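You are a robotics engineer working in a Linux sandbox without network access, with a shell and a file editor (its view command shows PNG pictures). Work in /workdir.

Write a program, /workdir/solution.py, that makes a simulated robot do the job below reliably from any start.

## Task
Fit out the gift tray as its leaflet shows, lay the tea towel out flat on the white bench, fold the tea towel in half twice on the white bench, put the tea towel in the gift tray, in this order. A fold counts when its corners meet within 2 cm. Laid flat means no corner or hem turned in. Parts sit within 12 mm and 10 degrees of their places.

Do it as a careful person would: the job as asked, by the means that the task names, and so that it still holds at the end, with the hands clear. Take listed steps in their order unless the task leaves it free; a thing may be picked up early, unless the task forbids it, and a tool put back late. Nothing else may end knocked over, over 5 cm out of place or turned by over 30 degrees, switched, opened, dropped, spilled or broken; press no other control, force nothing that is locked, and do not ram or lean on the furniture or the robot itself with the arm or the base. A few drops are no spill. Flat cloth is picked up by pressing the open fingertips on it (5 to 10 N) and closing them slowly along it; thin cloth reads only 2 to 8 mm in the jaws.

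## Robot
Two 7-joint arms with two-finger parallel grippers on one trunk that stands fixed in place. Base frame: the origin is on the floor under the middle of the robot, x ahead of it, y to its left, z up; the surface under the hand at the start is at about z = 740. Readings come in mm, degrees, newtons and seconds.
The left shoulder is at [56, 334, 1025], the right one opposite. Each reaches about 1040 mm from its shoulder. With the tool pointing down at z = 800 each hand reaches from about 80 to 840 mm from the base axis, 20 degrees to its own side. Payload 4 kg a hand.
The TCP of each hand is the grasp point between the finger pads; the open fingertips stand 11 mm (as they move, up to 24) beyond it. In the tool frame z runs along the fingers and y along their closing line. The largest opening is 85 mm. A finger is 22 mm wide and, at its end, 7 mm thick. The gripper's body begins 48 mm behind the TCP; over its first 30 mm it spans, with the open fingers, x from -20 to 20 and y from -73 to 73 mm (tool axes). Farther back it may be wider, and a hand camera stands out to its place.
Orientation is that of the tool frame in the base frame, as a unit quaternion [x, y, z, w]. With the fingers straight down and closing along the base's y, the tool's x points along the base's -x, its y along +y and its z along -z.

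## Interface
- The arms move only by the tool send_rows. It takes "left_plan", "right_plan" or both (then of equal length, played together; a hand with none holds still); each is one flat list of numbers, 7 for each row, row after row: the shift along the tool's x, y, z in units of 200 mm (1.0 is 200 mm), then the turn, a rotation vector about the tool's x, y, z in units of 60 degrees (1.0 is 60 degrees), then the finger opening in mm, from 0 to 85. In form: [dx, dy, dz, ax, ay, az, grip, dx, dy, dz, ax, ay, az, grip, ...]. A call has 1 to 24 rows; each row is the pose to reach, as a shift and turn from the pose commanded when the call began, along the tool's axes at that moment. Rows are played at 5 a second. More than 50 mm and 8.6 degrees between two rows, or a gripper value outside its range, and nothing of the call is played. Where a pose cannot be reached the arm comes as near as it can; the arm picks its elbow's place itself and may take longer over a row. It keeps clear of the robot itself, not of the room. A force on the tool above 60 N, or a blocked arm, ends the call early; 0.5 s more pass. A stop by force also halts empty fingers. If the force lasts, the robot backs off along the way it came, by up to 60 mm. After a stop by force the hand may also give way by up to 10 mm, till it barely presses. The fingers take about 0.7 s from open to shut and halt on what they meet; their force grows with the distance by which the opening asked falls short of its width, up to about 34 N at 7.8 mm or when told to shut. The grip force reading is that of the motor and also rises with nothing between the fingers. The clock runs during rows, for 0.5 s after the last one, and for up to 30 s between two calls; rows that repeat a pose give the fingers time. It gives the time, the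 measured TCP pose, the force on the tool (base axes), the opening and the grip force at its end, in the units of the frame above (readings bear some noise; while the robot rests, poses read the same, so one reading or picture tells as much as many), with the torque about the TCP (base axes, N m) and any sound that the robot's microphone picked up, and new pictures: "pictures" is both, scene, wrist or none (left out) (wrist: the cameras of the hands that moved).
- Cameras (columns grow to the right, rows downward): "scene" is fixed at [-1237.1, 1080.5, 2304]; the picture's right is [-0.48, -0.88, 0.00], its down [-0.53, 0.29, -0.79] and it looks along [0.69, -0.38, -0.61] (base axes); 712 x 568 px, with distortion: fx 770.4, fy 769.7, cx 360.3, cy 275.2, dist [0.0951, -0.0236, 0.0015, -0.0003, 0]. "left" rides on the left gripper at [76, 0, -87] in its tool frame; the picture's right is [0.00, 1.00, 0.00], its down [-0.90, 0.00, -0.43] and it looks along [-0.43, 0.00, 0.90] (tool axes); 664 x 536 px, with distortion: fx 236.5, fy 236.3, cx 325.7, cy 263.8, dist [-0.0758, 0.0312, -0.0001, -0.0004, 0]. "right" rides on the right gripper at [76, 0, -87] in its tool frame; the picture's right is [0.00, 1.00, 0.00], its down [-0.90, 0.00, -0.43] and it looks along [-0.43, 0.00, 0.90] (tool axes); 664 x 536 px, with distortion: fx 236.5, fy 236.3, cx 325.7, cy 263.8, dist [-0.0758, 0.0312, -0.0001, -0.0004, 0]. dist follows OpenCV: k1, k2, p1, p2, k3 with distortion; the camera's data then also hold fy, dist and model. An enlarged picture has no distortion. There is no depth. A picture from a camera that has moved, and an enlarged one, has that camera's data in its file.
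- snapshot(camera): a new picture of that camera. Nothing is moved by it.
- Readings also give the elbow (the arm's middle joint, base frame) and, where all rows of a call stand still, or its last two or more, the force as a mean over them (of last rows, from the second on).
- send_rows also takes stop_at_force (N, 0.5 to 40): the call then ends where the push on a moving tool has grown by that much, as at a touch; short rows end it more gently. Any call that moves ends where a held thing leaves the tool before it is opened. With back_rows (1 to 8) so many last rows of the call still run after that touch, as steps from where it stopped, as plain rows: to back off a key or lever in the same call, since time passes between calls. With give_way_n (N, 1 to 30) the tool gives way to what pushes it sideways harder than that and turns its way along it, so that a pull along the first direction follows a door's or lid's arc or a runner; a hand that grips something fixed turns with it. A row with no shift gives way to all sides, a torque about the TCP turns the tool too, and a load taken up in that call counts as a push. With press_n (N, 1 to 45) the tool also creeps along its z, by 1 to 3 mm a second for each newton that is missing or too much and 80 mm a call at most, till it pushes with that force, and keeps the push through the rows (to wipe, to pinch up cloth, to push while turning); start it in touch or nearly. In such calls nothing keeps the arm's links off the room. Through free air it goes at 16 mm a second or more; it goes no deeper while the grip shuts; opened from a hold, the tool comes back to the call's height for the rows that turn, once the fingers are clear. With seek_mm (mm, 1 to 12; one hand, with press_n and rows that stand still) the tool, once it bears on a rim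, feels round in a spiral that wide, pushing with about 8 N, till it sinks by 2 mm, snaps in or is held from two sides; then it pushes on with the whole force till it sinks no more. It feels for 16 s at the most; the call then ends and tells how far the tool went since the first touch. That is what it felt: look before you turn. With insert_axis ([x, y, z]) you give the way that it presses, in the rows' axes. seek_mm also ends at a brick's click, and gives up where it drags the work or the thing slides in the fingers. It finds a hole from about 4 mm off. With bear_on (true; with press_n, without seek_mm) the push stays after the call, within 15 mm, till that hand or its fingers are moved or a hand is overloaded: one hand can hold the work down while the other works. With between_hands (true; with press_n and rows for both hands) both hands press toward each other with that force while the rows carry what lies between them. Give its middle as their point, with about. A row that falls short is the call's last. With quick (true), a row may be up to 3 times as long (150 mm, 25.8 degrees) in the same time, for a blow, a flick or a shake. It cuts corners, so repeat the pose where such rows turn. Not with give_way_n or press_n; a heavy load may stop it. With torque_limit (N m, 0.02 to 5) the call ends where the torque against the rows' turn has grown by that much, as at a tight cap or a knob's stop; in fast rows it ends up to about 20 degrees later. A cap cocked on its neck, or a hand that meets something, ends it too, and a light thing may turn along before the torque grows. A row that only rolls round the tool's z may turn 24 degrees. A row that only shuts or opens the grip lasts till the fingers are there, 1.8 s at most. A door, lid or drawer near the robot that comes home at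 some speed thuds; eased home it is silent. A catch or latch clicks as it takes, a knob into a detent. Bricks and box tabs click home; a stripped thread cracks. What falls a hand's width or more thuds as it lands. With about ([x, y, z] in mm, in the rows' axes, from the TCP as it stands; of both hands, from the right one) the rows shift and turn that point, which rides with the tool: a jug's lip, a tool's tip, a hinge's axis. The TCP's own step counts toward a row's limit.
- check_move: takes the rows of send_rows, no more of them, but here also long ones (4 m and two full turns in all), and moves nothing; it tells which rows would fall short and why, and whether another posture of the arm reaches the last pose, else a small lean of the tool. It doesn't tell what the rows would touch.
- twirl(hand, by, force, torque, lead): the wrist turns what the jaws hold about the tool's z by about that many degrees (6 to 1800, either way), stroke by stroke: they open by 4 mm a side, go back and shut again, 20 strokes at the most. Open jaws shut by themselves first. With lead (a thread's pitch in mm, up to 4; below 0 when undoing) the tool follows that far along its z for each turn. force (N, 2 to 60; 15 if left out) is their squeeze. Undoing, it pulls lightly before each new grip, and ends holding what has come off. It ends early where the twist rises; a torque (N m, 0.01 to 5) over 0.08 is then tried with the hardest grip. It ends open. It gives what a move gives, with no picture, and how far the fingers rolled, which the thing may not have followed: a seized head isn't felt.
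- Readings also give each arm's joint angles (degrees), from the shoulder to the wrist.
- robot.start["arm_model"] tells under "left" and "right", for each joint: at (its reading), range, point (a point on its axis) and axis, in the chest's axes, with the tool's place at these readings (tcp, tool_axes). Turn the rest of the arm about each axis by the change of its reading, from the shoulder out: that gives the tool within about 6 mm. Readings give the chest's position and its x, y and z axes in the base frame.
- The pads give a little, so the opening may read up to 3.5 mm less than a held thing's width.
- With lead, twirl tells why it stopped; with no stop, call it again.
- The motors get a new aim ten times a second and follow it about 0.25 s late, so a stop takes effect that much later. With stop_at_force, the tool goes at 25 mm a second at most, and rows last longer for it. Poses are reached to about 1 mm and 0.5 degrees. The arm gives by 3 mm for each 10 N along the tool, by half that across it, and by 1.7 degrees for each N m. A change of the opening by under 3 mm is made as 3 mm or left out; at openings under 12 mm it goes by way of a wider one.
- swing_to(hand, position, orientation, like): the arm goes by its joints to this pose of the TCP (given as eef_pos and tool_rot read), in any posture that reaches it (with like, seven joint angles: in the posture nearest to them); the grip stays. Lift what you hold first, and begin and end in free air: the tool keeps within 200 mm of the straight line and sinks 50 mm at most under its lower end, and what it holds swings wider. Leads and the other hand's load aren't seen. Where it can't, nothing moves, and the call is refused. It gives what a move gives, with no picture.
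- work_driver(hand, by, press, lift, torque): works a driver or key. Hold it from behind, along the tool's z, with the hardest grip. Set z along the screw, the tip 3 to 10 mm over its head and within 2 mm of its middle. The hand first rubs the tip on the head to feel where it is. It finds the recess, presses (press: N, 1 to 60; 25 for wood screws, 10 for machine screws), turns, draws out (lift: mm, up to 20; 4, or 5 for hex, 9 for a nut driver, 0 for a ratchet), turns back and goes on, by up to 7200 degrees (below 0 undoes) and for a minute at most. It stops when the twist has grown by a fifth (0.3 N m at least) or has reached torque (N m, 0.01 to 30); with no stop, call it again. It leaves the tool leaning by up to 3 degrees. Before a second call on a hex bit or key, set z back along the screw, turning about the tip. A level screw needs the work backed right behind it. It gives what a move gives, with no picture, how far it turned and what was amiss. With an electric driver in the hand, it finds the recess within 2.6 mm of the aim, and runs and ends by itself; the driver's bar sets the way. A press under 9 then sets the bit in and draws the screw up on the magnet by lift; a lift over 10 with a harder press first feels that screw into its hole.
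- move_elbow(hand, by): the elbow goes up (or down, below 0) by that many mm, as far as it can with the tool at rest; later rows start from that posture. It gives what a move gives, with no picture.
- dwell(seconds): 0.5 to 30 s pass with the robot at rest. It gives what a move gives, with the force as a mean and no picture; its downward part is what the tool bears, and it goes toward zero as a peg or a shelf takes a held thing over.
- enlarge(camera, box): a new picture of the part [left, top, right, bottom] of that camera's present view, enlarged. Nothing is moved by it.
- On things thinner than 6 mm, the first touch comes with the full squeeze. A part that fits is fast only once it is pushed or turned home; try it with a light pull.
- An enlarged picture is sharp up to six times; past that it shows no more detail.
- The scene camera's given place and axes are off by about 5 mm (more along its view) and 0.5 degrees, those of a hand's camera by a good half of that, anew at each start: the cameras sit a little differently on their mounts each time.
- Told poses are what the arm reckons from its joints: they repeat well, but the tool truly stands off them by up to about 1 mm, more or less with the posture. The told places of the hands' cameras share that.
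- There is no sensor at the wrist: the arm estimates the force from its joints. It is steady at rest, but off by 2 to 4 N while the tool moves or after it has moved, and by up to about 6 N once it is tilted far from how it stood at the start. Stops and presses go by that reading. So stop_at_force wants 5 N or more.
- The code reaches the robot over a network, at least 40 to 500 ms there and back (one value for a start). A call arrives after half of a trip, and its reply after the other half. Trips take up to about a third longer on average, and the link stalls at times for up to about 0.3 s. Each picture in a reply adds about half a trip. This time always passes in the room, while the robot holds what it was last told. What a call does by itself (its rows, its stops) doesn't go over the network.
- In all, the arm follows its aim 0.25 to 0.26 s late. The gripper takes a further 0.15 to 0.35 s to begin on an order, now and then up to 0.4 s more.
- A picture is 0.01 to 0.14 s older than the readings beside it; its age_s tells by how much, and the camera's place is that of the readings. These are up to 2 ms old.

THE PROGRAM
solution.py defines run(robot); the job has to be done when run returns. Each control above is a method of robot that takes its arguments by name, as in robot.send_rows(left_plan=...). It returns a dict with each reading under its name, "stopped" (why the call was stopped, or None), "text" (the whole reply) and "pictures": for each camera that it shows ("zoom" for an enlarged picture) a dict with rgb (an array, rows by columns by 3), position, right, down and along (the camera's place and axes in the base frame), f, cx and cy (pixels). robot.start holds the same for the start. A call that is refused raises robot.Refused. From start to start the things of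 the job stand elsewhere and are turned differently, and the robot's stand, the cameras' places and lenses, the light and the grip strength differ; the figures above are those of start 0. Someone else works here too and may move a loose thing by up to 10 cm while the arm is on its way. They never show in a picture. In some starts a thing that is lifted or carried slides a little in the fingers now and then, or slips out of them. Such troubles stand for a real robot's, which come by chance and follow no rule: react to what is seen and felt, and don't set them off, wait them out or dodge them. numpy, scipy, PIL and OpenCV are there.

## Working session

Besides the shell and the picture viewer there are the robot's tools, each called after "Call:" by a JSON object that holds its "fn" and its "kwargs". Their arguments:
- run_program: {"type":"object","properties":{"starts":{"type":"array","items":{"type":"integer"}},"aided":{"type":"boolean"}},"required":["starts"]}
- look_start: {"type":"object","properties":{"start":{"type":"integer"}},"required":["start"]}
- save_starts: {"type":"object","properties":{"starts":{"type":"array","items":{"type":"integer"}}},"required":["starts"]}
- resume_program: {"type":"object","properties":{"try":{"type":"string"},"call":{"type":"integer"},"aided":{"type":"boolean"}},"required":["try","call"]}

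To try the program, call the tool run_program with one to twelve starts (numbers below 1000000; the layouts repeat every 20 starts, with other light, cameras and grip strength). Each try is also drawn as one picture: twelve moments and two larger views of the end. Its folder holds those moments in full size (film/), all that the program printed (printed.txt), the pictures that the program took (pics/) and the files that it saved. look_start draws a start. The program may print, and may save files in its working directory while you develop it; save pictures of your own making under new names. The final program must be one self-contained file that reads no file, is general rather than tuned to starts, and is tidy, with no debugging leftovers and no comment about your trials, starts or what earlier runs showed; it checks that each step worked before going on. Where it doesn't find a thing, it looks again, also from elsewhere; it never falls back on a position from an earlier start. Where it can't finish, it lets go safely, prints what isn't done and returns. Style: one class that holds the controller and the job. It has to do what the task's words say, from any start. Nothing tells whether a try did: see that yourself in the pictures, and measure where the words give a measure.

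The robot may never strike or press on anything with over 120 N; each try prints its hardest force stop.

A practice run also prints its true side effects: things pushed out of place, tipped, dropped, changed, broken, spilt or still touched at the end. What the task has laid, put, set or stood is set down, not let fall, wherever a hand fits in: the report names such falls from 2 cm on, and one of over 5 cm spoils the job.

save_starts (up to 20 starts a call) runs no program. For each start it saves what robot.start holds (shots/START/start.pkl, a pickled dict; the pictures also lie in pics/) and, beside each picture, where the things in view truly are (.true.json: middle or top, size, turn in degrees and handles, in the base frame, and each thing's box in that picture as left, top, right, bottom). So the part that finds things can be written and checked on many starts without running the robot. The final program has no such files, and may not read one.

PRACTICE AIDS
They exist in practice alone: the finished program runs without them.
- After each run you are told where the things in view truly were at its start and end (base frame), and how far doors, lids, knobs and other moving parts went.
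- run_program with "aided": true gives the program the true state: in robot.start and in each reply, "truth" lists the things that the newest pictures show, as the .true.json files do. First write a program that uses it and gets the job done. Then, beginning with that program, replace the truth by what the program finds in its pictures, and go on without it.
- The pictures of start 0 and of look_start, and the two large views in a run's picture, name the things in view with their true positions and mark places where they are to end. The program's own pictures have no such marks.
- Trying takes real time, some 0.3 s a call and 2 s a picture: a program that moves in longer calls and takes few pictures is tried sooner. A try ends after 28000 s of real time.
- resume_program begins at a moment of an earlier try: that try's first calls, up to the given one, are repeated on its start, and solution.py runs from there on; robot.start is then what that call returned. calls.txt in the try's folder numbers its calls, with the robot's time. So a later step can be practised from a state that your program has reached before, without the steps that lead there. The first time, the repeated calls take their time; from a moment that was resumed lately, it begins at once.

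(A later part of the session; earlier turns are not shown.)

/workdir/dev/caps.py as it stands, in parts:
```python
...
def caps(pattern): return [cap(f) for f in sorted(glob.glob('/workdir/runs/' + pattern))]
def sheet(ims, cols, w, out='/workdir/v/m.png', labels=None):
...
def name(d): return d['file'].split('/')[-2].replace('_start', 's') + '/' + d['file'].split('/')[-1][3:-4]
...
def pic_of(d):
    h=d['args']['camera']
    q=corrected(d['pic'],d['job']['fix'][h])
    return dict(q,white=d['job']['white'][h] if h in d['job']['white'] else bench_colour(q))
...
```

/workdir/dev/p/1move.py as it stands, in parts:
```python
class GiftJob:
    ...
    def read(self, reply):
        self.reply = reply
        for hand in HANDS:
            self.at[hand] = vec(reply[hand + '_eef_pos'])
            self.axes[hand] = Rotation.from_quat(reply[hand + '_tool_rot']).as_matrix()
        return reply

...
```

```bash
cd /workdir/dev; python3 - <<'E'
from caps import *
import re
D=caps('052_start*/cap*pinchdoubled*')
ims=[];lab=[]
for d in D:
    L=open(d['file'].rsplit('/',1)[0]+'/log.txt').read()
    m=re.search(r'#%d   pinch l .*? w([\d.>]+) .*w([\d.>]+)\n(?:.*\n)??WEDGE (\S+)'%(d['call']-2),L)
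    ims.append(pic_of(d)['rgb']); lab.append(name(d)[3:10]+(' %s %s W%s'%m.groups() if m else ''))
sheet(ims,6,300,labels=lab)
E
```

```text
(no output)
```

View /workdir/v/m.png

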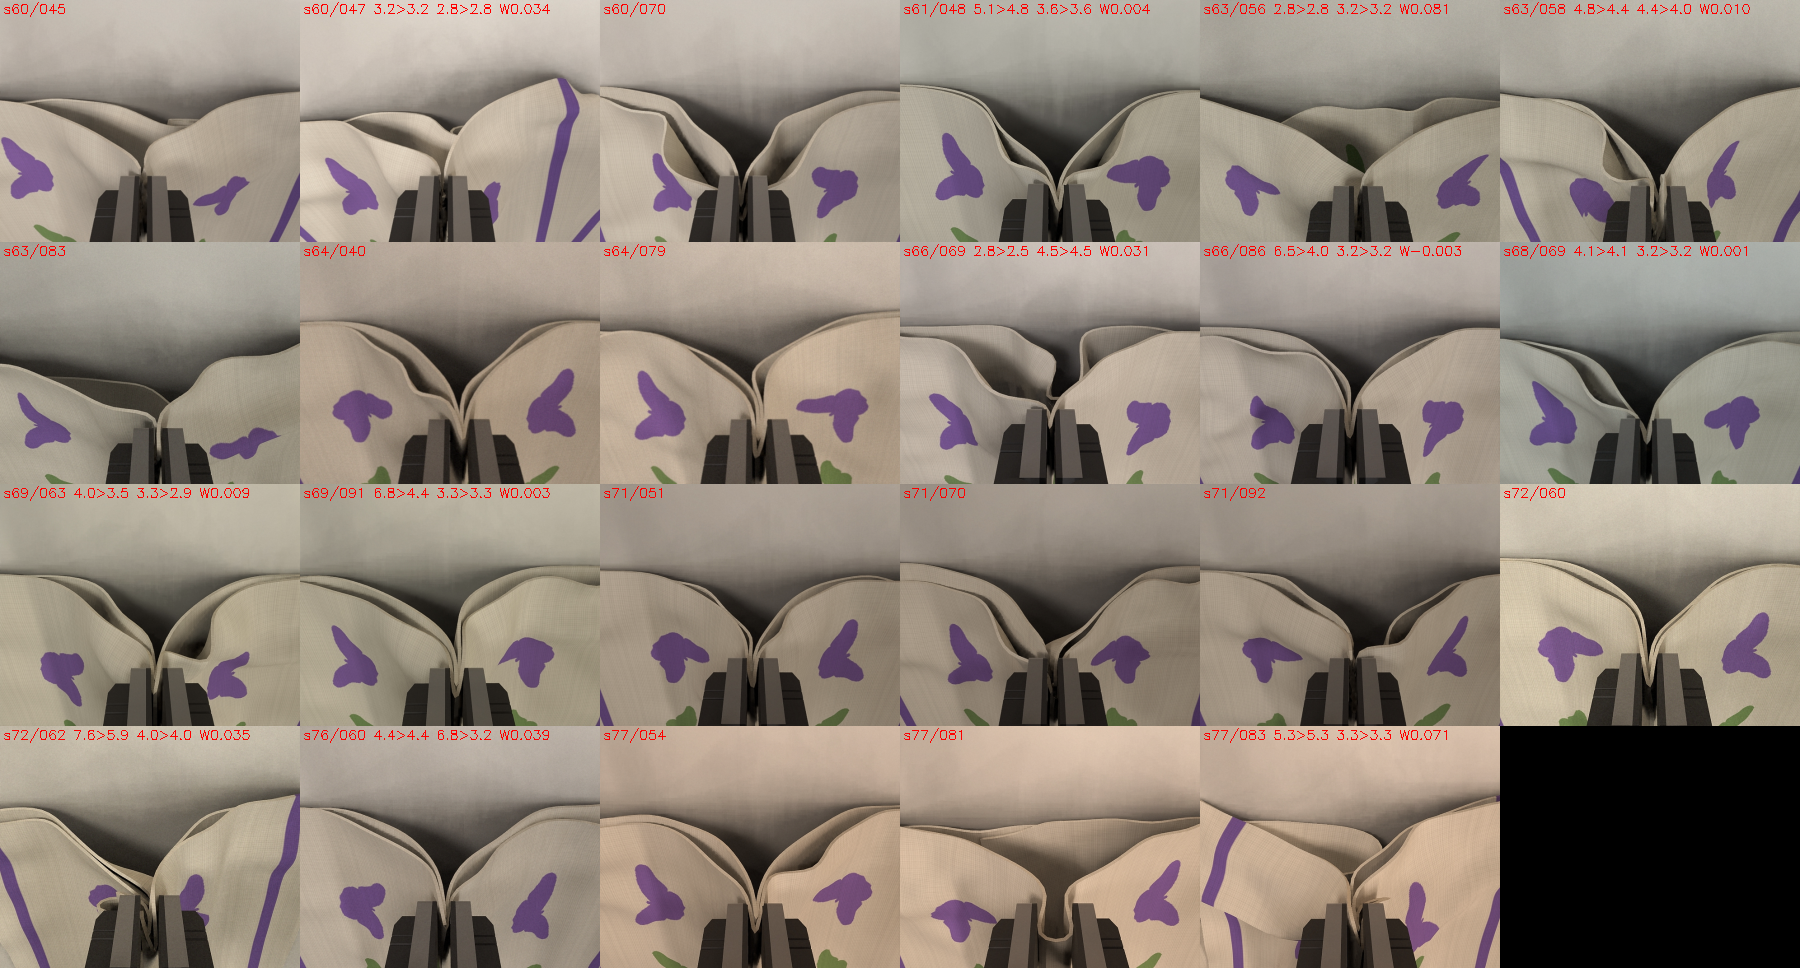

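```bash
cd /workdir/dev; ls; wc -l p/*.py fbase.py g3.py dbg.py; cat mk.sh; nproc; free -g
```

```text
base.py
cam.py
caps.py
dbg.py
e1.py
e10.py
e11.py
e12.py
e13.py
e14.py
e15.py
e16.py
e17.py
e18.py
e19.py
e2.py
e20.py
e21.py
e3.py
e4.py
e5.py
e6.py
e7.py
e8.py
e9.py
f1.py
f2.py
f3.py
f4.py
f5.py
f6.py
f7.py
fake.py
fbase.py
g1.py
g2.py
g3.py
job.py
kin.py
last.sh
lk.py
lk0.py
mk.sh
mont.py
orth.py
p
p043
p048
p049
p051
sim.py
sol043.py
st.py
state.py
t1.py
t10.py
t11.py
t12.py
t13.py
t14.py
t15.py
t16.py
t17.py
t18.py
t19.py
t2.py
t20.py
t21.py
t22.py
t23.py
t24.py
t3.py
t30.py
t31.py
t32.py
t33.py
t34.py
t35.py
t36.py
t37.py
t38.py
t39.py
t4.py
t40.py
t41.py
t42.py
t43.py
t44.py
t45.py
t46.py
t47.py
t48.py
t49.py
t5.py
t50.py
t51.py
t6.py
t7.py
t8.py
t9.py
var.py
vis.py
  492 p/0head.py
  123 p/1move.py
  192 p/2tray.py
  450 p/3towel.py
   46 fbase.py
   54 g3.py
   78 dbg.py
 1435 total
#!/bin/bash
cd /workdir/dev; cat p/[0-8]*.py dbg.py "$@" > ../solution.py; python3 -c "compile(open('../solution.py').read(),'s','exec')"
2
               total        used        free      shared  buff/cache   available
Mem:               3           0           3           0           0           3
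Swap:              0           0           0
```

```bash
cd /workdir/dev; cat p/0head.py
```

```text
"""Fits out the gift tray, then spreads the tea towel, folds it twice and lays it in the tray.

Lengths are in mm and angles in degrees, in the robot's base frame.
"""
import re

import cv2
import numpy as np
from scipy import ndimage
from scipy.optimize import least_squares
from scipy.spatial import cKDTree
from scipy.spatial.transform import Rotation

UP = np.array([0.0, 0.0, 1.0])
HANDS = ('left', 'right')
SIDE, OTHER = {'left': 1, 'right': -1}, {'left': 'right', 'right': 'left'}
SHOULDER = {'left': np.array([60.0, 330.0, 1025.0]), 'right': np.array([60.0, -330.0, 1025.0])}
UPPER_ARM, FOREARM, HAND = 421.0, 314.0, 310.0
TIP = 23.5
CAMERA = np.array([76.0, 0.0, -87.0])
# Parts of a hand camera's view; the fingers hide what lies under row 290.
VIEW, WIDE, CLOSE, BROAD = (160, 0, 500, 290), (180, 0, 664, 290), (190, 20, 470, 290), (120, 0, 532, 290)
BELOW = (236, 180, 416, 330)

BENCH = 740.0
TRAY, TRAY_FLOOR, RIM, SLOT = 264.0, 744.0, 770.0, 70.0
DIVIDER, PART_HEIGHT, BOX_WIDTH, PART_TOP = 263.0, 42.0, 50.0, 787.0
# The leaflet's boxes in its order: length, place along the narrow bay, and where the bay has room to lower it.
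BOXES = {'pink': (110.0, 76.0, (55.0, 102.5)), 'blue': (75.0, -17.5, (-40.0, 102.5)), 'yellow': (65.0, -92.0, (-90.0, 104.0))}
BOX_ROW, BOX_GRIP = 104.5, 39.0
TOWEL, STRIPE = (313.0, 433.0), 18.0
# For each hand: where the towel hangs from it, the other hand's bearing and joints when it reaches for the towel,
# and how far aside that hand looks from, so as to have the bare wall behind the towel.
HANGING = {'left': ((550, 300), 55, (55, 30, 0, 130, 0, -70, 0), (145, 60)),
           'right': ((520, 200), -65, (-90, 62, -65, 113, -35, 58, 125), (55, -55))}
EYE, HIGHEST = 1005.0, 1525.0
FACING = {'left': 120.0, 'right': 270.0}
# Warmth and greenness against the white bench.
HUE = {'pink': (0.03, -0.11), 'blue': (-0.22, -0.02), 'yellow': (0.24, 0.075)}


class Stuck(Exception):
    """A step can't be finished."""


def vec(*parts):
    return np.hstack(parts).astype(float)


def unit(v):
    return np.asarray(v, float) / max(np.linalg.norm(v), 1e-9)


def heading(degrees):
    return vec(np.cos(np.radians(degrees)), np.sin(np.radians(degrees)))


def bearing(v):
    return np.degrees(np.arctan2(v[1], v[0]))


def wrapped(angle, middle=0.0, period=360.0):
    return middle + (angle - middle + period / 2) % period - period / 2


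def turned(vector):
    return Rotation.from_rotvec(vector, degrees=True).as_matrix()


def downward(yaw, lean=0.0, roll=0.0):
    """Tool axes for fingers pointing down; lean tips them about their closing line, roll along it."""
    return Rotation.from_euler('ZYX', [yaw, 180 - lean, roll], degrees=True).as_matrix()


def pose(tip, yaw, lean=0.0, roll=0.0):
    """Tool pose that puts the shut fingertips at tip."""
    axes = downward(yaw, lean, roll)
    return vec(tip) - TIP * axes[:, 2], axes


def camera_pose(place, z, yaw):
    return vec(place, z) - downward(yaw) @ CAMERA, downward(yaw)


def level(at, way, back=0.0):
    """Pose with the fingers level and the camera above them, that far short of at."""
    return at - back * vec(heading(way), 0), downward(180 + way, -90)


PARKED = {'left': pose((350, 680, 1050), 180), 'right': pose((420, -340, 1000), 180)}


def posture(hand, at, axes):
    """Where wrist and elbow are, from the shoulder, with the elbow as high as it goes."""
    wrist = at - HAND * axes[:, 2] - SHOULDER[hand]
    line, span = unit(wrist), np.clip(np.linalg.norm(wrist), 200, 730)
    foot = (UPPER_ARM ** 2 - FOREARM ** 2 + span ** 2) / (2 * span)
    return wrist, foot * line + np.sqrt(UPPER_ARM ** 2 - foot ** 2) * unit(UP - line[2] * line)


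def strain(hand, at, axes, reach=685):
    """How far a pose lies outside of what the arm reaches at ease with its elbow up; 0 inside."""
    wrist, elbow = posture(hand, at, axes)
    span, bend = np.linalg.norm(wrist), np.degrees(np.arccos(np.clip(unit(wrist - elbow) @ axes[:, 2], -1, 1)))
    cramp = max(0, 70 - elbow[:2] @ unit(wrist[:2])) / 3 + max(0, 160 - np.linalg.norm((wrist + SHOULDER[hand] - SHOULDER[OTHER[hand]])[:2]))
    return abs(span - np.clip(span, 285, reach)) + cramp + 2 * max(0, bend - 104)


def twist(hand, at, axes):
    """How far the wrist is turned from the middle of its range."""
    return wrapped(bearing((axes[0, 0] - axes[1, 1], axes[1, 0] + axes[0, 1])) - bearing(at - SHOULDER[hand]))


def turn_between(hand, start, goal):
    """The turn about the vertical, the way round that the wrist can go, and the tilt left over in the tool's axes."""
    yaw = np.subtract(*[bearing(at - SHOULDER[hand]) + twist(hand, at, axes) for at, axes, _ in (goal, start)])
    yaw = wrapped(yaw) if abs(wrapped(yaw)) < 45 else yaw
    return yaw, Rotation.from_matrix(start[1].T @ turned(-yaw * UP) @ goal[1]).as_rotvec(degrees=True)


def eased(hand, at, axes, pivot=None, free=lambda at, axes: True):
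    """The pose tilted about the fingertips or a pivot, to or from the shoulder, by as little as arm and room need."""
    pivot = at + TIP * axes[:, 2] if pivot is None else pivot
    hinge = vec(heading(bearing(at - SHOULDER[hand]) - 90), 0)
    tried = []
    for tilt in sorted(range(-50, 71), key=abs):
        tilted = pivot + turned(tilt * hinge) @ (at - pivot), turned(tilt * hinge) @ axes
        tried.append((strain(hand, *tilted) + 15 * (not free(*tilted)), tilted))
        if not tried[-1][0]:
            break
    return min(tried, key=lambda entry: entry[0])[1]


def reaching(hand, tip, yaw):
    return eased(hand, *pose(tip, yaw))


def hull(opening):
    """The hand's outermost points in the tool's frame: fingertips, knuckles, body and camera."""
    rings = ((0, 11, opening / 2 + 7, 21), (0, 14, opening / 2 + 24, -22), (0, 20, opening / 2 + 38, -48), (76, 22, 26, -72))
    return np.array([(middle + i * x, j * y, z) for middle, x, y, z in rings for i in (-1, 1) for j in (-1, 1)])


def scooping(edge, opening):
    """Pose, rolled far over, that puts the outer edge of the lower fingertip at edge."""
    axes = downward(180, 0, 50)
    beyond = np.interp(opening, (0, 20, 40, 60), (TIP, 22.8, 21, 17.7))
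    return edge - beyond * axes[:, 2] + np.sign(axes[2, 1]) * (opening / 2 + 7) * axes[:, 1], axes, opening


def lift(points, z):
    return np.concatenate([points, np.broadcast_to(z, points.shape[:-1])[..., None]], -1)


def raster(centre, half, step):
    """Places on a grid round centre, x along the rows and y along the columns."""
    lines = [c + np.arange(-h, h + 1e-6, step) for c, h in zip(centre, np.broadcast_to(half, 2))]
    return np.stack(np.meshgrid(*lines, indexing='ij'), -1)


def project(pic, points):
    rays = points - pic['position']
    depth = np.maximum(rays @ pic['along'], 1e-3)
    x, y = rays @ pic['right'] / depth, rays @ pic['down'] / depth
    if 'dist' in pic:
        k1, k2, p1, p2, k3 = pic['dist']
        r2 = np.minimum(x * x + y * y, 4.0)
        scale = 1 + k1 * r2 + k2 * r2 ** 2 + k3 * r2 ** 3
        x, y = x * scale + 2 * p1 * x * y + p2 * (r2 + 2 * x * x), y * scale + p1 * (r2 + 2 * y * y) + 2 * p2 * x * y
    return np.stack([pic['f'] * x + pic['cx'], pic.get('fy', pic['f']) * y + pic['cy']], -1)


def sample(pic, places, z):
    """The picture's colours at a 2-D array of places; nan where they are out of view or behind the fingers."""
    uv = project(pic, lift(places, z)).astype(np.float32)
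    rgb = cv2.remap(pic['rgb'].astype(np.float32), uv[..., 0], uv[..., 1], cv2.INTER_LINEAR)
    rows, columns = pic['rgb'].shape[:2]
    fingers = VIEW[3] if 'dist' in pic else rows - 1
    rgb[(uv < 0).any(-1) | (uv[..., 0] > columns - 1) | (uv[..., 1] > fingers)] = np.nan
    return rgb


def tints(pic, places, z, blur=0):
    """Warmth, greenness and lightness, as log ratios to the bench."""
    rgb = sample(pic, places, z)
    logs, clipped = np.log(rgb + 4) - pic['white'], rgb > 252
    least = np.where(clipped, logs, -np.inf).max(-1, keepdims=True)
    sound = np.where(clipped, -np.inf, logs).max(-1, keepdims=True)
    logs = np.where(clipped, np.maximum(logs, np.where(np.isfinite(sound), sound, least)), logs)
    tint = np.float32(logs @ np.array([[1, -0.5, 1 / 3], [0, 1, 1 / 3], [-1, -0.5, 1 / 3]]))
    return cv2.GaussianBlur(tint, (0, 0), blur) if blur else tint


def bench_colour(pic):
    """The logarithms of the commonest bright colour in a wide view."""
    rgb = cv2.GaussianBlur(sample(pic, raster(pic['position'][:2], 450, 4), BENCH), (0, 0), 0.8).reshape(-1, 3)
    rgb = rgb[np.isfinite(rgb[:, 0])]
    level = np.percentile(rgb.mean(1), 70)
    logs = np.log(rgb[(rgb.mean(1) > 0.72 * level) & (rgb.max(1) <= max(250, np.percentile(rgb.max(1), 40)))] + 4)
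    hues = logs - logs.mean(1, keepdims=True)
    white = np.median(hues, 0)
    for radius in (0.045, 0.03, 0.018, 0.018):
        away = np.linalg.norm(hues - white, axis=1)
        white = np.median(hues[away <= max(radius, away.min())], 0)
    return white + np.log(level + 4)


def likeness(tint, name, spread):
    hue = vec(HUE[name])
    depth = np.clip(tint[..., :2] @ hue / (hue @ hue), 1, 1.5)
    away = np.linalg.norm(tint[..., :2] - depth[..., None] * hue, axis=-1) / spread
    return np.nan_to_num(np.exp(-away ** 2) * (tint[..., 2] > -0.8))


def beige(tint):
    return np.nan_to_num(np.clip((tint[..., 0] - 0.035) / 0.06, 0, 1) * (tint[..., 1] > -0.03) * (tint[..., 2] > -0.9))


def purple(tint):
    return (tint[..., 1] < -0.16) & (tint[..., 0] < 0.0)


def green(tint):
    return (tint[..., 1] > 0.17) & (tint[..., 0] < 0.25) & (tint[..., 2] > -1.1)


def best_rectangle(score, places, size, angles, rim, gap):
    """The rectangle with the most score just inside its outline and the least outside: contrast, centre, angle."""
    step = places[1, 0, 0] - places[0, 0, 0]
    around = raster((0, 0), step * np.ceil((np.hypot(*size) / 2 + rim + gap) / step), step)
    best = (-1.0, None, None)
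    for angle in angles:
        out = np.maximum(np.abs(around @ heading(angle)) - size[0] / 2, np.abs(around @ heading(angle + 90)) - size[1] / 2)
        inner, outer = (out <= 0) & (out > -rim), (out > gap) & (out <= gap + rim)
        match = cv2.filter2D(np.float32(score), -1, np.float32(inner / inner.sum() - outer / outer.sum()),
                             borderType=cv2.BORDER_CONSTANT)
        index = np.unravel_index(np.argmax(match), match.shape)
        if match[index] > best[0]:
            best = (float(match[index]), places[index], float(angle))
    return best


def outline(pic, centre, angle, size, z, span, pieces, strength):
    """Rows of x, y and side: where the colour's slope is strongest across each piece of a rectangle's sides."""
    found = []
    across = np.arange(-span - 2, span + 2.01, 0.25)
    for side in range(4):
        out, along = heading(angle + 90 * side), heading(angle + 90 * side + 90)
        middle = centre + out * size[side % 2] / 2
        cuts = np.linspace(-1, 1, pieces + 1) * (size[1 - side % 2] / 2 - span - 2)
        for a, b in zip(cuts, cuts[1:]):
            places = middle + np.linspace(a, b, 40)[:, None, None] * along + across[:, None] * out
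            slope = ndimage.gaussian_filter1d(np.median(tints(pic, places, z), 0), 3, axis=0, order=1)[8:-8]
            if np.isfinite(slope).all() and strength(slope).max() > 1:
                found.append((*(middle + (a + b) / 2 * along + across[8 + np.argmax(strength(slope))] * out), side))
    return np.array(found).reshape(-1, 3)


def misfit(points, sides, angle, size):
    """How far points, given from a rectangle's centre, lie outside their sides."""
    sides = sides.astype(int)
    out = np.array([heading(angle + 90 * side) for side in range(4)])[sides]
    return (points * out).sum(1) - np.asarray(size)[sides % 2] / 2


def corrected(pic, fix):
    """The picture with its camera shifted and turned along its own axes."""
    frame = np.column_stack([pic['right'], pic['down'], pic['along']])
    right, down, along = (frame @ turned(fix[3:])).T
    return dict(pic, position=pic['position'] + frame @ fix[:3], right=right, down=down, along=along)


def fit_rim(pic, centre, angle, whole):
    """Fits the inner edge of the tray's rim, all of it or only round the wide bay: centre, angle, edge points."""
    start = vec(centre, angle)
    for span in (16, 7, 3):
        points = outline(pic, centre, angle, (TRAY, TRAY), RIM, span, 6,
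                         lambda slope: -slope[:, 0] * slope[:, 2].clip(0) / 4e-5)
        if not whole:
            points = points[(points[:, :2] - centre) @ heading(angle + 90) < SLOT - 15]

        def errors(x):
            return vec(misfit(points[:, :2] - x[:2], points[:, 2], x[2], (x[3], x[3])), (x[:3] - start) / 50,
                       (x[3] - TRAY) * (0.02 if whole else 2))
        fit = least_squares(errors, vec(centre, angle, TRAY), loss='cauchy')
        centre, angle = fit.x[:2], fit.x[2]
    return centre, angle, points[np.abs(fit.fun[:-4]) < 1.5]


def calibrate(pics, centre, angle):
    """The camera's error on its mount, from views of the tray's rim at several turns of the hand."""
    rays = []
    for pic in pics:
        centre, angle, points = fit_rim(pic, centre, angle, True)
        frame = np.column_stack([pic['right'], pic['down'], pic['along']])
        rays.append(((lift(points[:, :2], RIM) - pic['position']) @ frame, points[:, 2]))

    def errors(x):
        parts = [x[:3] / 6, x[3:6] / 0.6]
        for pic, (local, sides) in zip(pics, rays):
            true = corrected(pic, x[:6])
            ways = local @ np.array([true['right'], true['down'], true['along']])
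            hits = true['position'] + ways * (RIM - true['position'][2]) / ways[:, 2:]
            parts.append(misfit(hits[:, :2] - x[6:8], sides, x[8], (TRAY, TRAY)))
        return np.concatenate(parts)
    fit = least_squares(errors, vec(np.zeros(6), centre, angle), loss='soft_l1')
    return fit.x[:6], fit.x[6:8], fit.x[8], np.sum(np.abs(fit.fun[6:]) < 1)


def spot_box(pic, colour, places, z, allowed=True):
    tint = tints(pic, places, z, 0.6)
    reach = int(8 / (places[1, 0, 0] - places[0, 0, 0])) | 1
    score = ndimage.grey_closing(likeness(tint, colour, 0.085), reach) * allowed
    return best_rectangle(score, places, (BOXES[colour][0], BOX_WIDTH), range(0, 180, 6), 10, 2)


def fit_lid(pic, centre, angle, size, z):
    """Fits a box's top in space: its middle, its axes and the share of its outline that was seen to fit."""
    seen = size
    for span in (7, 3):
        points = outline(pic, centre, angle, seen, z, span, 4, lambda slope: np.linalg.norm(slope * (4, 6, 1), axis=1) / 0.012)
        fit = least_squares(lambda x: vec(misfit(points[:, :2] - x[:2], points[:, 2], x[2], x[3:]),
                                          (x - vec(centre, angle, seen)) / 30),
                            vec(centre, angle, seen), loss='cauchy')
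        centre, angle, seen = fit.x[:2], fit.x[2], fit.x[3:]
    rays = lift(points[:, :2], z) - pic['position']

    def errors(x):
        axes = Rotation.from_euler('ZYX', x[3:], degrees=True).as_matrix()
        hits = pic['position'] + rays * ((x[:3] - pic['position']) @ axes[:, 2] / (rays @ axes[:, 2]))[:, None]
        return vec(misfit(((hits - x[:3]) @ axes)[:, :2], points[:, 2], 0, size), (x[:3] - vec(centre, z)) / 150, x[4:] / 40)
    fit = least_squares(errors, vec(centre, z, angle, 0, 0), loss='cauchy', f_scale=0.4)
    sides = np.bincount(points[np.abs(fit.fun[:-5]) < 0.8, 2].astype(int), minlength=4)
    return fit.x[:3], Rotation.from_euler('ZYX', fit.x[3:], degrees=True).as_matrix(), sides.sum() / 16 * (sides.min() > 1)


def fit_divider(pic, centre, angle):
    """Fits the top edge of the standing divider, seen from above: centre, angle and length."""
    along, across = heading(angle), heading(angle + 90)
    s, t = np.arange(-175, 175, 0.5), np.arange(-25, 25.1, 0.25)
    card = purple(tints(pic, centre + s[:, None, None] * along + t[:, None] * across, PART_TOP))
    labels, count = ndimage.label(ndimage.binary_closing(card, np.ones((9, 1))))
    if not count:
        return centre, angle, 0.0
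    blob = labels == 1 + np.argmax([rows.stop - rows.start for rows, _ in ndimage.find_objects(labels)])
    rows = np.flatnonzero(blob.any(1))
    middles = blob[rows] @ t / blob[rows].sum(1)
    offset, slope = least_squares(lambda x: x[0] + x[1] * s[rows] - middles, (0, 0), loss='cauchy', f_scale=0.5).x
    middle = (s[rows[0]] + s[rows[-1]]) / 2
    return centre + middle * along + (offset + slope * middle) * across, angle + np.degrees(slope), s[rows[-1]] - s[rows[0]]


def straight_edge(slope):
    """Strength of every straight line across the columns, by its slant and its row in the middle column."""
    slants = np.arange(-0.4, 0.401, 0.01)
    rows, columns = np.indices(slope.shape)
    return slants, np.array([ndimage.map_coordinates(slope, (rows + slant * (columns - columns.mean()), columns), order=1).mean(1)
                             for slant in slants])


def towel_in(pic, places, allowed, z=BENCH + 3):
    """The places that the towel covers, the pieces of its stripes, longest first, and the middles of its butterflies."""
    tint = tints(pic, places, z, 0.8)
    cream, dyed = tint[..., 0] + 0.7 * tint[..., 1], purple(tint) | green(tint)
    # Highlights lose their colour, the bench's cast included.
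    peak = np.nan_to_num(np.exp(pic['white'].max() + tint[..., 2] + tint[..., 0] / 2))
    least = 0.04 + np.clip((peak - 215) / 35, 0, 1) * (min(0, np.percentile(cream[peak > np.percentile(peak, 94)], 25)) - 0.012)
    cloth = ((cream > least) & (cream < 0.25) & (tint[..., 2] > -0.8) | dyed) & allowed
    cloth = ndimage.binary_opening(ndimage.binary_fill_holes(ndimage.binary_closing(cloth, iterations=3)), np.ones((4, 4)))
    labels, count = ndimage.label(cloth)
    printed = np.bincount(labels[dyed], minlength=count + 1)[1:]
    if printed.max(initial=0) < 100:
        return np.empty((0, 2)), [], []
    cloth = labels == 1 + np.argmax(np.bincount(labels.ravel())[1:] * (printed >= 100))
    stripes = purple(tint) & cloth
    leaves = ndimage.distance_transform_edt(stripes) > 5
    labels, count = ndimage.label(ndimage.binary_dilation(stripes & ~ndimage.binary_dilation(leaves, iterations=6), iterations=3))
    pieces = [places[(labels == k + 1) & stripes] for k in range(count)]
    labels, _ = ndimage.label(dyed & cloth)
    marks = [places[labels == k].mean(0) for k in np.unique(labels[ndimage.distance_transform_edt(labels) > 5])]
    return places[cloth], sorted(pieces, key=extent, reverse=True), marks


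def hanging_tip(pic, place, way, leftmost):
    """Where the hanging towel's lowest point shows on the upright plane through place; None if it hangs too high."""
    aside, z = np.moveaxis(raster((leftmost / 2 - 70, EYE + 38), (leftmost / 2 + 70, 34), 1), -1, 0)
    places = place + aside[..., None] * heading(way + 90)
    tint = tints(pic, places, z, 1.2)
    cream = tint[..., 0] + 0.7 * tint[..., 1]
    labels, _ = ndimage.label(ndimage.binary_opening((cream > np.nanpercentile(cream, 30) + 0.07) | purple(tint) | green(tint), np.ones((2, 2))))
    cloth = np.isin(labels, labels[labels[:, -1] > 0, -1])
    if cloth.sum() < 60:
        return None
    lowest = z[cloth].min()
    lobes, _ = ndimage.label(cloth & (z < lowest + 10))
    return vec(places[lobes == lobes[cloth & (z == lowest)][0]].mean(0), lowest)


def crossing(eyes, points):
    """Where the lines of sight from the eyes through the points meet."""
    across = [np.eye(3) - np.outer(*[unit(point - eye)] * 2) for eye, point in zip(eyes, points)]
    return np.linalg.solve(sum(across), sum(matrix @ eye for matrix, eye in zip(across, eyes)))


def ends(points):
    """The two points that lie farthest apart, the one with the greater y first."""
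    hull = cv2.convexHull(np.float32(points))[:, 0]
    pair = np.unravel_index(np.argmax(np.linalg.norm(hull[:, None] - hull, axis=-1)), (len(hull), len(hull)))
    return sorted(hull[list(pair)].astype(float), key=lambda point: -point[1])


def extent(points):
    return np.linalg.norm(np.subtract(*ends(points)))


def near(points, place, radius):
    return points[np.linalg.norm(points - place, axis=1) < radius]


def stripe_corner(cloth, stripe, end, body=None):
    """The corner at a stripe's end, with the bearings from it along the stripe and across the towel."""
    centre = near(stripe, end, 45).mean(0)
    along = bearing(centre - near(stripe, end, 14).mean(0))
    body = near(cloth, centre, 70).mean(0) - centre if body is None else body
    across = along + 90 * np.sign(heading(along + 90) @ body + 1e-6)
    return centre + (end - centre) @ heading(along) * heading(along) - STRIPE * heading(across), along, across


def hem_corners(cloth, stripe):
    """The corners at both ends of a stripe that runs from left to right, and whether the towel lies beyond it."""
    left, right = ends(stripe)
    out = heading(bearing(left - right) - 90)
    aside = (near(cloth, (left + right) / 2, 150) - left) @ out
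    beyond = np.sum(aside > 30) > np.sum(aside < -30)
    return {hand: stripe_corner(cloth, stripe, end, out if beyond else -out) for hand, end in zip(HANDS, (left, right))}, beyond


def outermost(cloth, stripes, way):
    """The corner that sticks out farthest at that bearing, with the bearings of its hems."""
    point = cloth[np.argmax(cloth @ heading(way))]
    for stripe in stripes:
        for end in ends(stripe):
            if extent(stripe) > 30 and np.linalg.norm(end - point) < 32:
                corner = stripe_corner(cloth, stripe, end)
                if np.linalg.norm(corner[0] - point) < 16:
                    return corner
    inward = bearing(near(cloth, point, 55).mean(0) - point)
    return point, inward - 45, inward + 45


def tips(cloth, stripes):
    """The corners of the towel's outline, the sharpest first."""
    return sorted((outermost(cloth, stripes, way) for way in range(0, 360, 20)), key=lambda corner: len(near(cloth, corner[0], 60)))


def flaw(cloth, stripe):
    """By how much a long hem falls short, in its length or at a corner, of lying out straight."""
    gaps = [np.linalg.norm(cloth - point, axis=1).min() for point, _, _ in hem_corners(cloth, stripe)[0].values()]
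    return max(TOWEL[1] - extent(stripe) - 4, *gaps)


def narrowing(hems):
    """By how much the stripes' left and right ends lie closer together than on a flat towel."""
    return TOWEL[0] - 2 * STRIPE - np.linalg.norm(np.subtract(*map(ends, hems)), axis=1)


def lies_square(hems):
    """Whether the two stripes lie along the bench, the one squarely behind the other."""
    (a, b), (c, d) = map(ends, hems)
    return narrowing(hems).max() < 35 and abs(np.linalg.norm(a - d) - np.linalg.norm(b - c)) < 30 and abs(bearing(a - b) - 90) < 10


def followed(points, marks, moved):
    """Where points of the towel's left half are now, going by the six butterflies nearest to its left hem."""
    if min(len(marks), len(moved)) >= 6:
        old, new = (np.array(sorted(group, key=lambda mark: -mark[1])[:6]) @ (1, 1j) for group in (marks, moved))
        new = new[np.abs((old - old.mean())[:, None] - (new - new.mean())).argmin(1)]
        turn = np.exp(1j * np.angle(np.vdot(old - old.mean(), new - new.mean())))
        if np.abs(turn * (old - old.mean()) - new + new.mean()).max() < 12:
            now = turn * (points @ (1, 1j) - old.mean()) + new.mean()
            return np.stack([now.real, now.imag], -1)
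    raise Stuck("the tea towel's upper half doesn't lie flat")


def oblong(cloth):
    """The least rectangle round the cloth: middle, size along x and y, turn, and the widest gap at its corners."""
    turn = wrapped(cv2.minAreaRect(np.float32(cloth))[2], 0, 90)
    axes = np.array([heading(turn), heading(turn + 90)])
    local = cloth @ axes.T
    low, high = np.percentile(local, (0.3, 99.7), axis=0)
    gap = max(np.linalg.norm(local - (x, y), axis=1).min() for x in (low[0], high[0]) for y in (low[1], high[1]))
    return (low + high) / 2 @ axes, high - low, turn, gap
```

```bash
cd /workdir/dev; cat p/1move.py
```

```text
class GiftJob:
    """Controls the two arms and does the job."""

    def __init__(self, robot):
        self.robot = robot
        self.at, self.axes, self.white, self.yaw = {}, {}, {}, {}
        self.read(robot.start)
        self.grip = {hand: min(85.0, self.width(hand)) for hand in HANDS}
        self.fix = {hand: np.zeros(6) for hand in HANDS}
        self.tray, self.skew = None, 0.0
        self.edge = self.side = self.board = self.foot = None

    # Moving

    def read(self, reply):
        self.reply = reply
        for hand in HANDS:
            self.at[hand] = vec(reply[hand + '_eef_pos'])
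            self.axes[hand] = Rotation.from_quat(reply[hand + '_tool_rot']).as_matrix()
        return reply

    def tip(self, hand):
        return self.at[hand] + TIP * self.axes[hand][:, 2]

    def width(self, hand):
        return self.reply[hand + '_grip_width']

    def holding(self, hand):
        return self.grip[hand] in (0, BOX_GRIP) and self.width(hand) > self.grip[hand] + 0.8

    def shifted(self, hand, shift, grip=None):
        return self.at[hand] + shift, self.axes[hand], self.grip[hand] if grip is None else grip

    def play(self, paths, **options):
        """Sends rows of (position, axes, opening) for each hand; tells whether all of them were played."""
        count = max(len(path) for path in paths.values())
        paths = {hand: list(path) + [path[-1]] * (count - len(path)) for hand, path in paths.items()}
        first = 0
        while first < count:
            plans, last, held = {}, min(first + 24, count), list(filter(self.holding, paths))
            for hand, path in paths.items():
                rows, back = [], self.axes[hand].T
                for at, axes, grip in path[first:last]:
                    turn = Rotation.from_matrix(back @ axes).as_rotvec(degrees=True)
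                    rows += [*(back @ (at - self.at[hand]) / 200), *(turn / 60), grip]
                    self.grip[hand] = grip
                plans[hand + '_plan'] = [float(value) for value in rows]
            stopped = self.read(self.robot.send_rows(pictures='none', **plans, **options))['stopped']
            if stopped:
                # Cloth that settles between the fingers ends a call too, though it is still held.
                if 'left the tool' not in stopped or not all(map(self.holding, held)):
                    return False
                row = re.search(r'row (\d+)', stopped)
                first = first + int(row[1]) - 1 if row else last
                continue
            if 'press_n' not in options and any(np.linalg.norm(self.at[hand] - path[last - 1][0]) > 12 for hand, path in paths.items()):
                return False
            first = last
        return True

    def move(self, ways, step=42.0, rest=0, **options):
        """Moves the hands together along straight lines through their (position, axes[, opening]) waypoints."""
        highest = SHOULDER['right'][2] + posture('right', self.at['right'], self.axes['right'])[1][2]
        if 'right' in ways and self.axes['right'][2, 2] < -0.7 and self.reply['right_elbow'][2] < highest - 45:
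            self.read(self.robot.move_elbow(hand='right', by=float(highest - self.reply['right_elbow'][2])))
        paths = {hand: [] for hand in ways}
        now = {hand: self.shifted(hand, 0) for hand in ways}
        for k in range(max(len(way) for way in ways.values())):
            goal = {hand: (*way[min(k, len(way) - 1)], now[hand][2])[:3] for hand, way in ways.items()}
            turns = {hand: turn_between(hand, now[hand], goal[hand]) for hand in ways}
            count = 1 + int(max(max(np.linalg.norm(goal[hand][0] - now[hand][0]) / step,
                                    (abs(yaw) + np.linalg.norm(tilt)) / 7.5) for hand, (yaw, tilt) in turns.items()))
            for hand, (yaw, tilt) in turns.items():
                at, axes, _ = now[hand]
                paths[hand] += [(at + s * (goal[hand][0] - at), turned(s * yaw * UP) @ axes @ turned(s * tilt), goal[hand][2])
                                for s in np.linspace(0, 1, count + 1)[1:]]
            now = goal
        return self.play({hand: path + path[-1:] * rest for hand, path in paths.items()}, **options)

    def go(self, hand, *waypoints, **options):
        return self.move({hand: waypoints}, **options)

    def swing(self, hand, at, axes, like=None):
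        """Goes to a pose by the joints, into the posture like that or else the one with the elbow up."""
        if like is None:
            like = vec(SIDE[hand] * -bearing(at - SHOULDER[hand]), 20, 0, 90, 0, 70, SIDE[hand] * -twist(hand, at, axes))
            like += vec(-25, 5, -40, 10, 15, 0, -15) * (hand == 'left')
        try:
            self.read(self.robot.swing_to(hand=hand, position=at.tolist(), like=vec(like).tolist(),
                                          orientation=Rotation.from_matrix(axes).as_quat().tolist()))
        except self.robot.Refused:
            return self.go(hand, (at, axes))
        return np.linalg.norm(self.at[hand] - at) < 8

    def travel(self, hand, at, axes, rise):
        """Rises and goes with open fingers to a pose in free air; puts right an arm that has got into a twist."""
        arrived = self.go(hand, self.shifted(hand, UP * max(0, rise - self.tip(hand)[2])), (at, axes, 85), rest=1)
        joints = self.reply[hand + '_joint angles']
        if at[2] > 900 and not (arrived and abs(joints[0]) < 110 and joints[1] > 5 and -100 < joints[2] < 25 + 45 * (hand == 'right')):
            self.swing(hand, at, axes)

    def park(self, hand):
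        if np.linalg.norm(self.at[hand] - PARKED[hand][0]) > 10:
            self.travel(hand, *PARKED[hand], 900)

    def let_go(self, hand, opening):
        self.go(hand, *[self.shifted(hand, 0, opening)] * 2, self.shifted(hand, 80 * UP))

    # Looking

    def picture(self, hand, box=None):
        reply = self.robot.enlarge(camera=hand, box=list(box)) if box else self.robot.snapshot(camera=hand)
        pic = corrected(reply['pictures']['zoom' if box else hand], self.fix[hand])
        if hand not in self.white:
            self.white[hand] = bench_colour(pic)
        return dict(pic, white=self.white[hand])

    def view(self, place, z, yaw=180, box=None, hand='left'):
        """Takes a picture with that hand's camera above place."""
        self.travel(hand, *eased(hand, *camera_pose(place, z, yaw), vec(place, BENCH)), min(z - 110, 890))
        return self.picture(hand, box)
```

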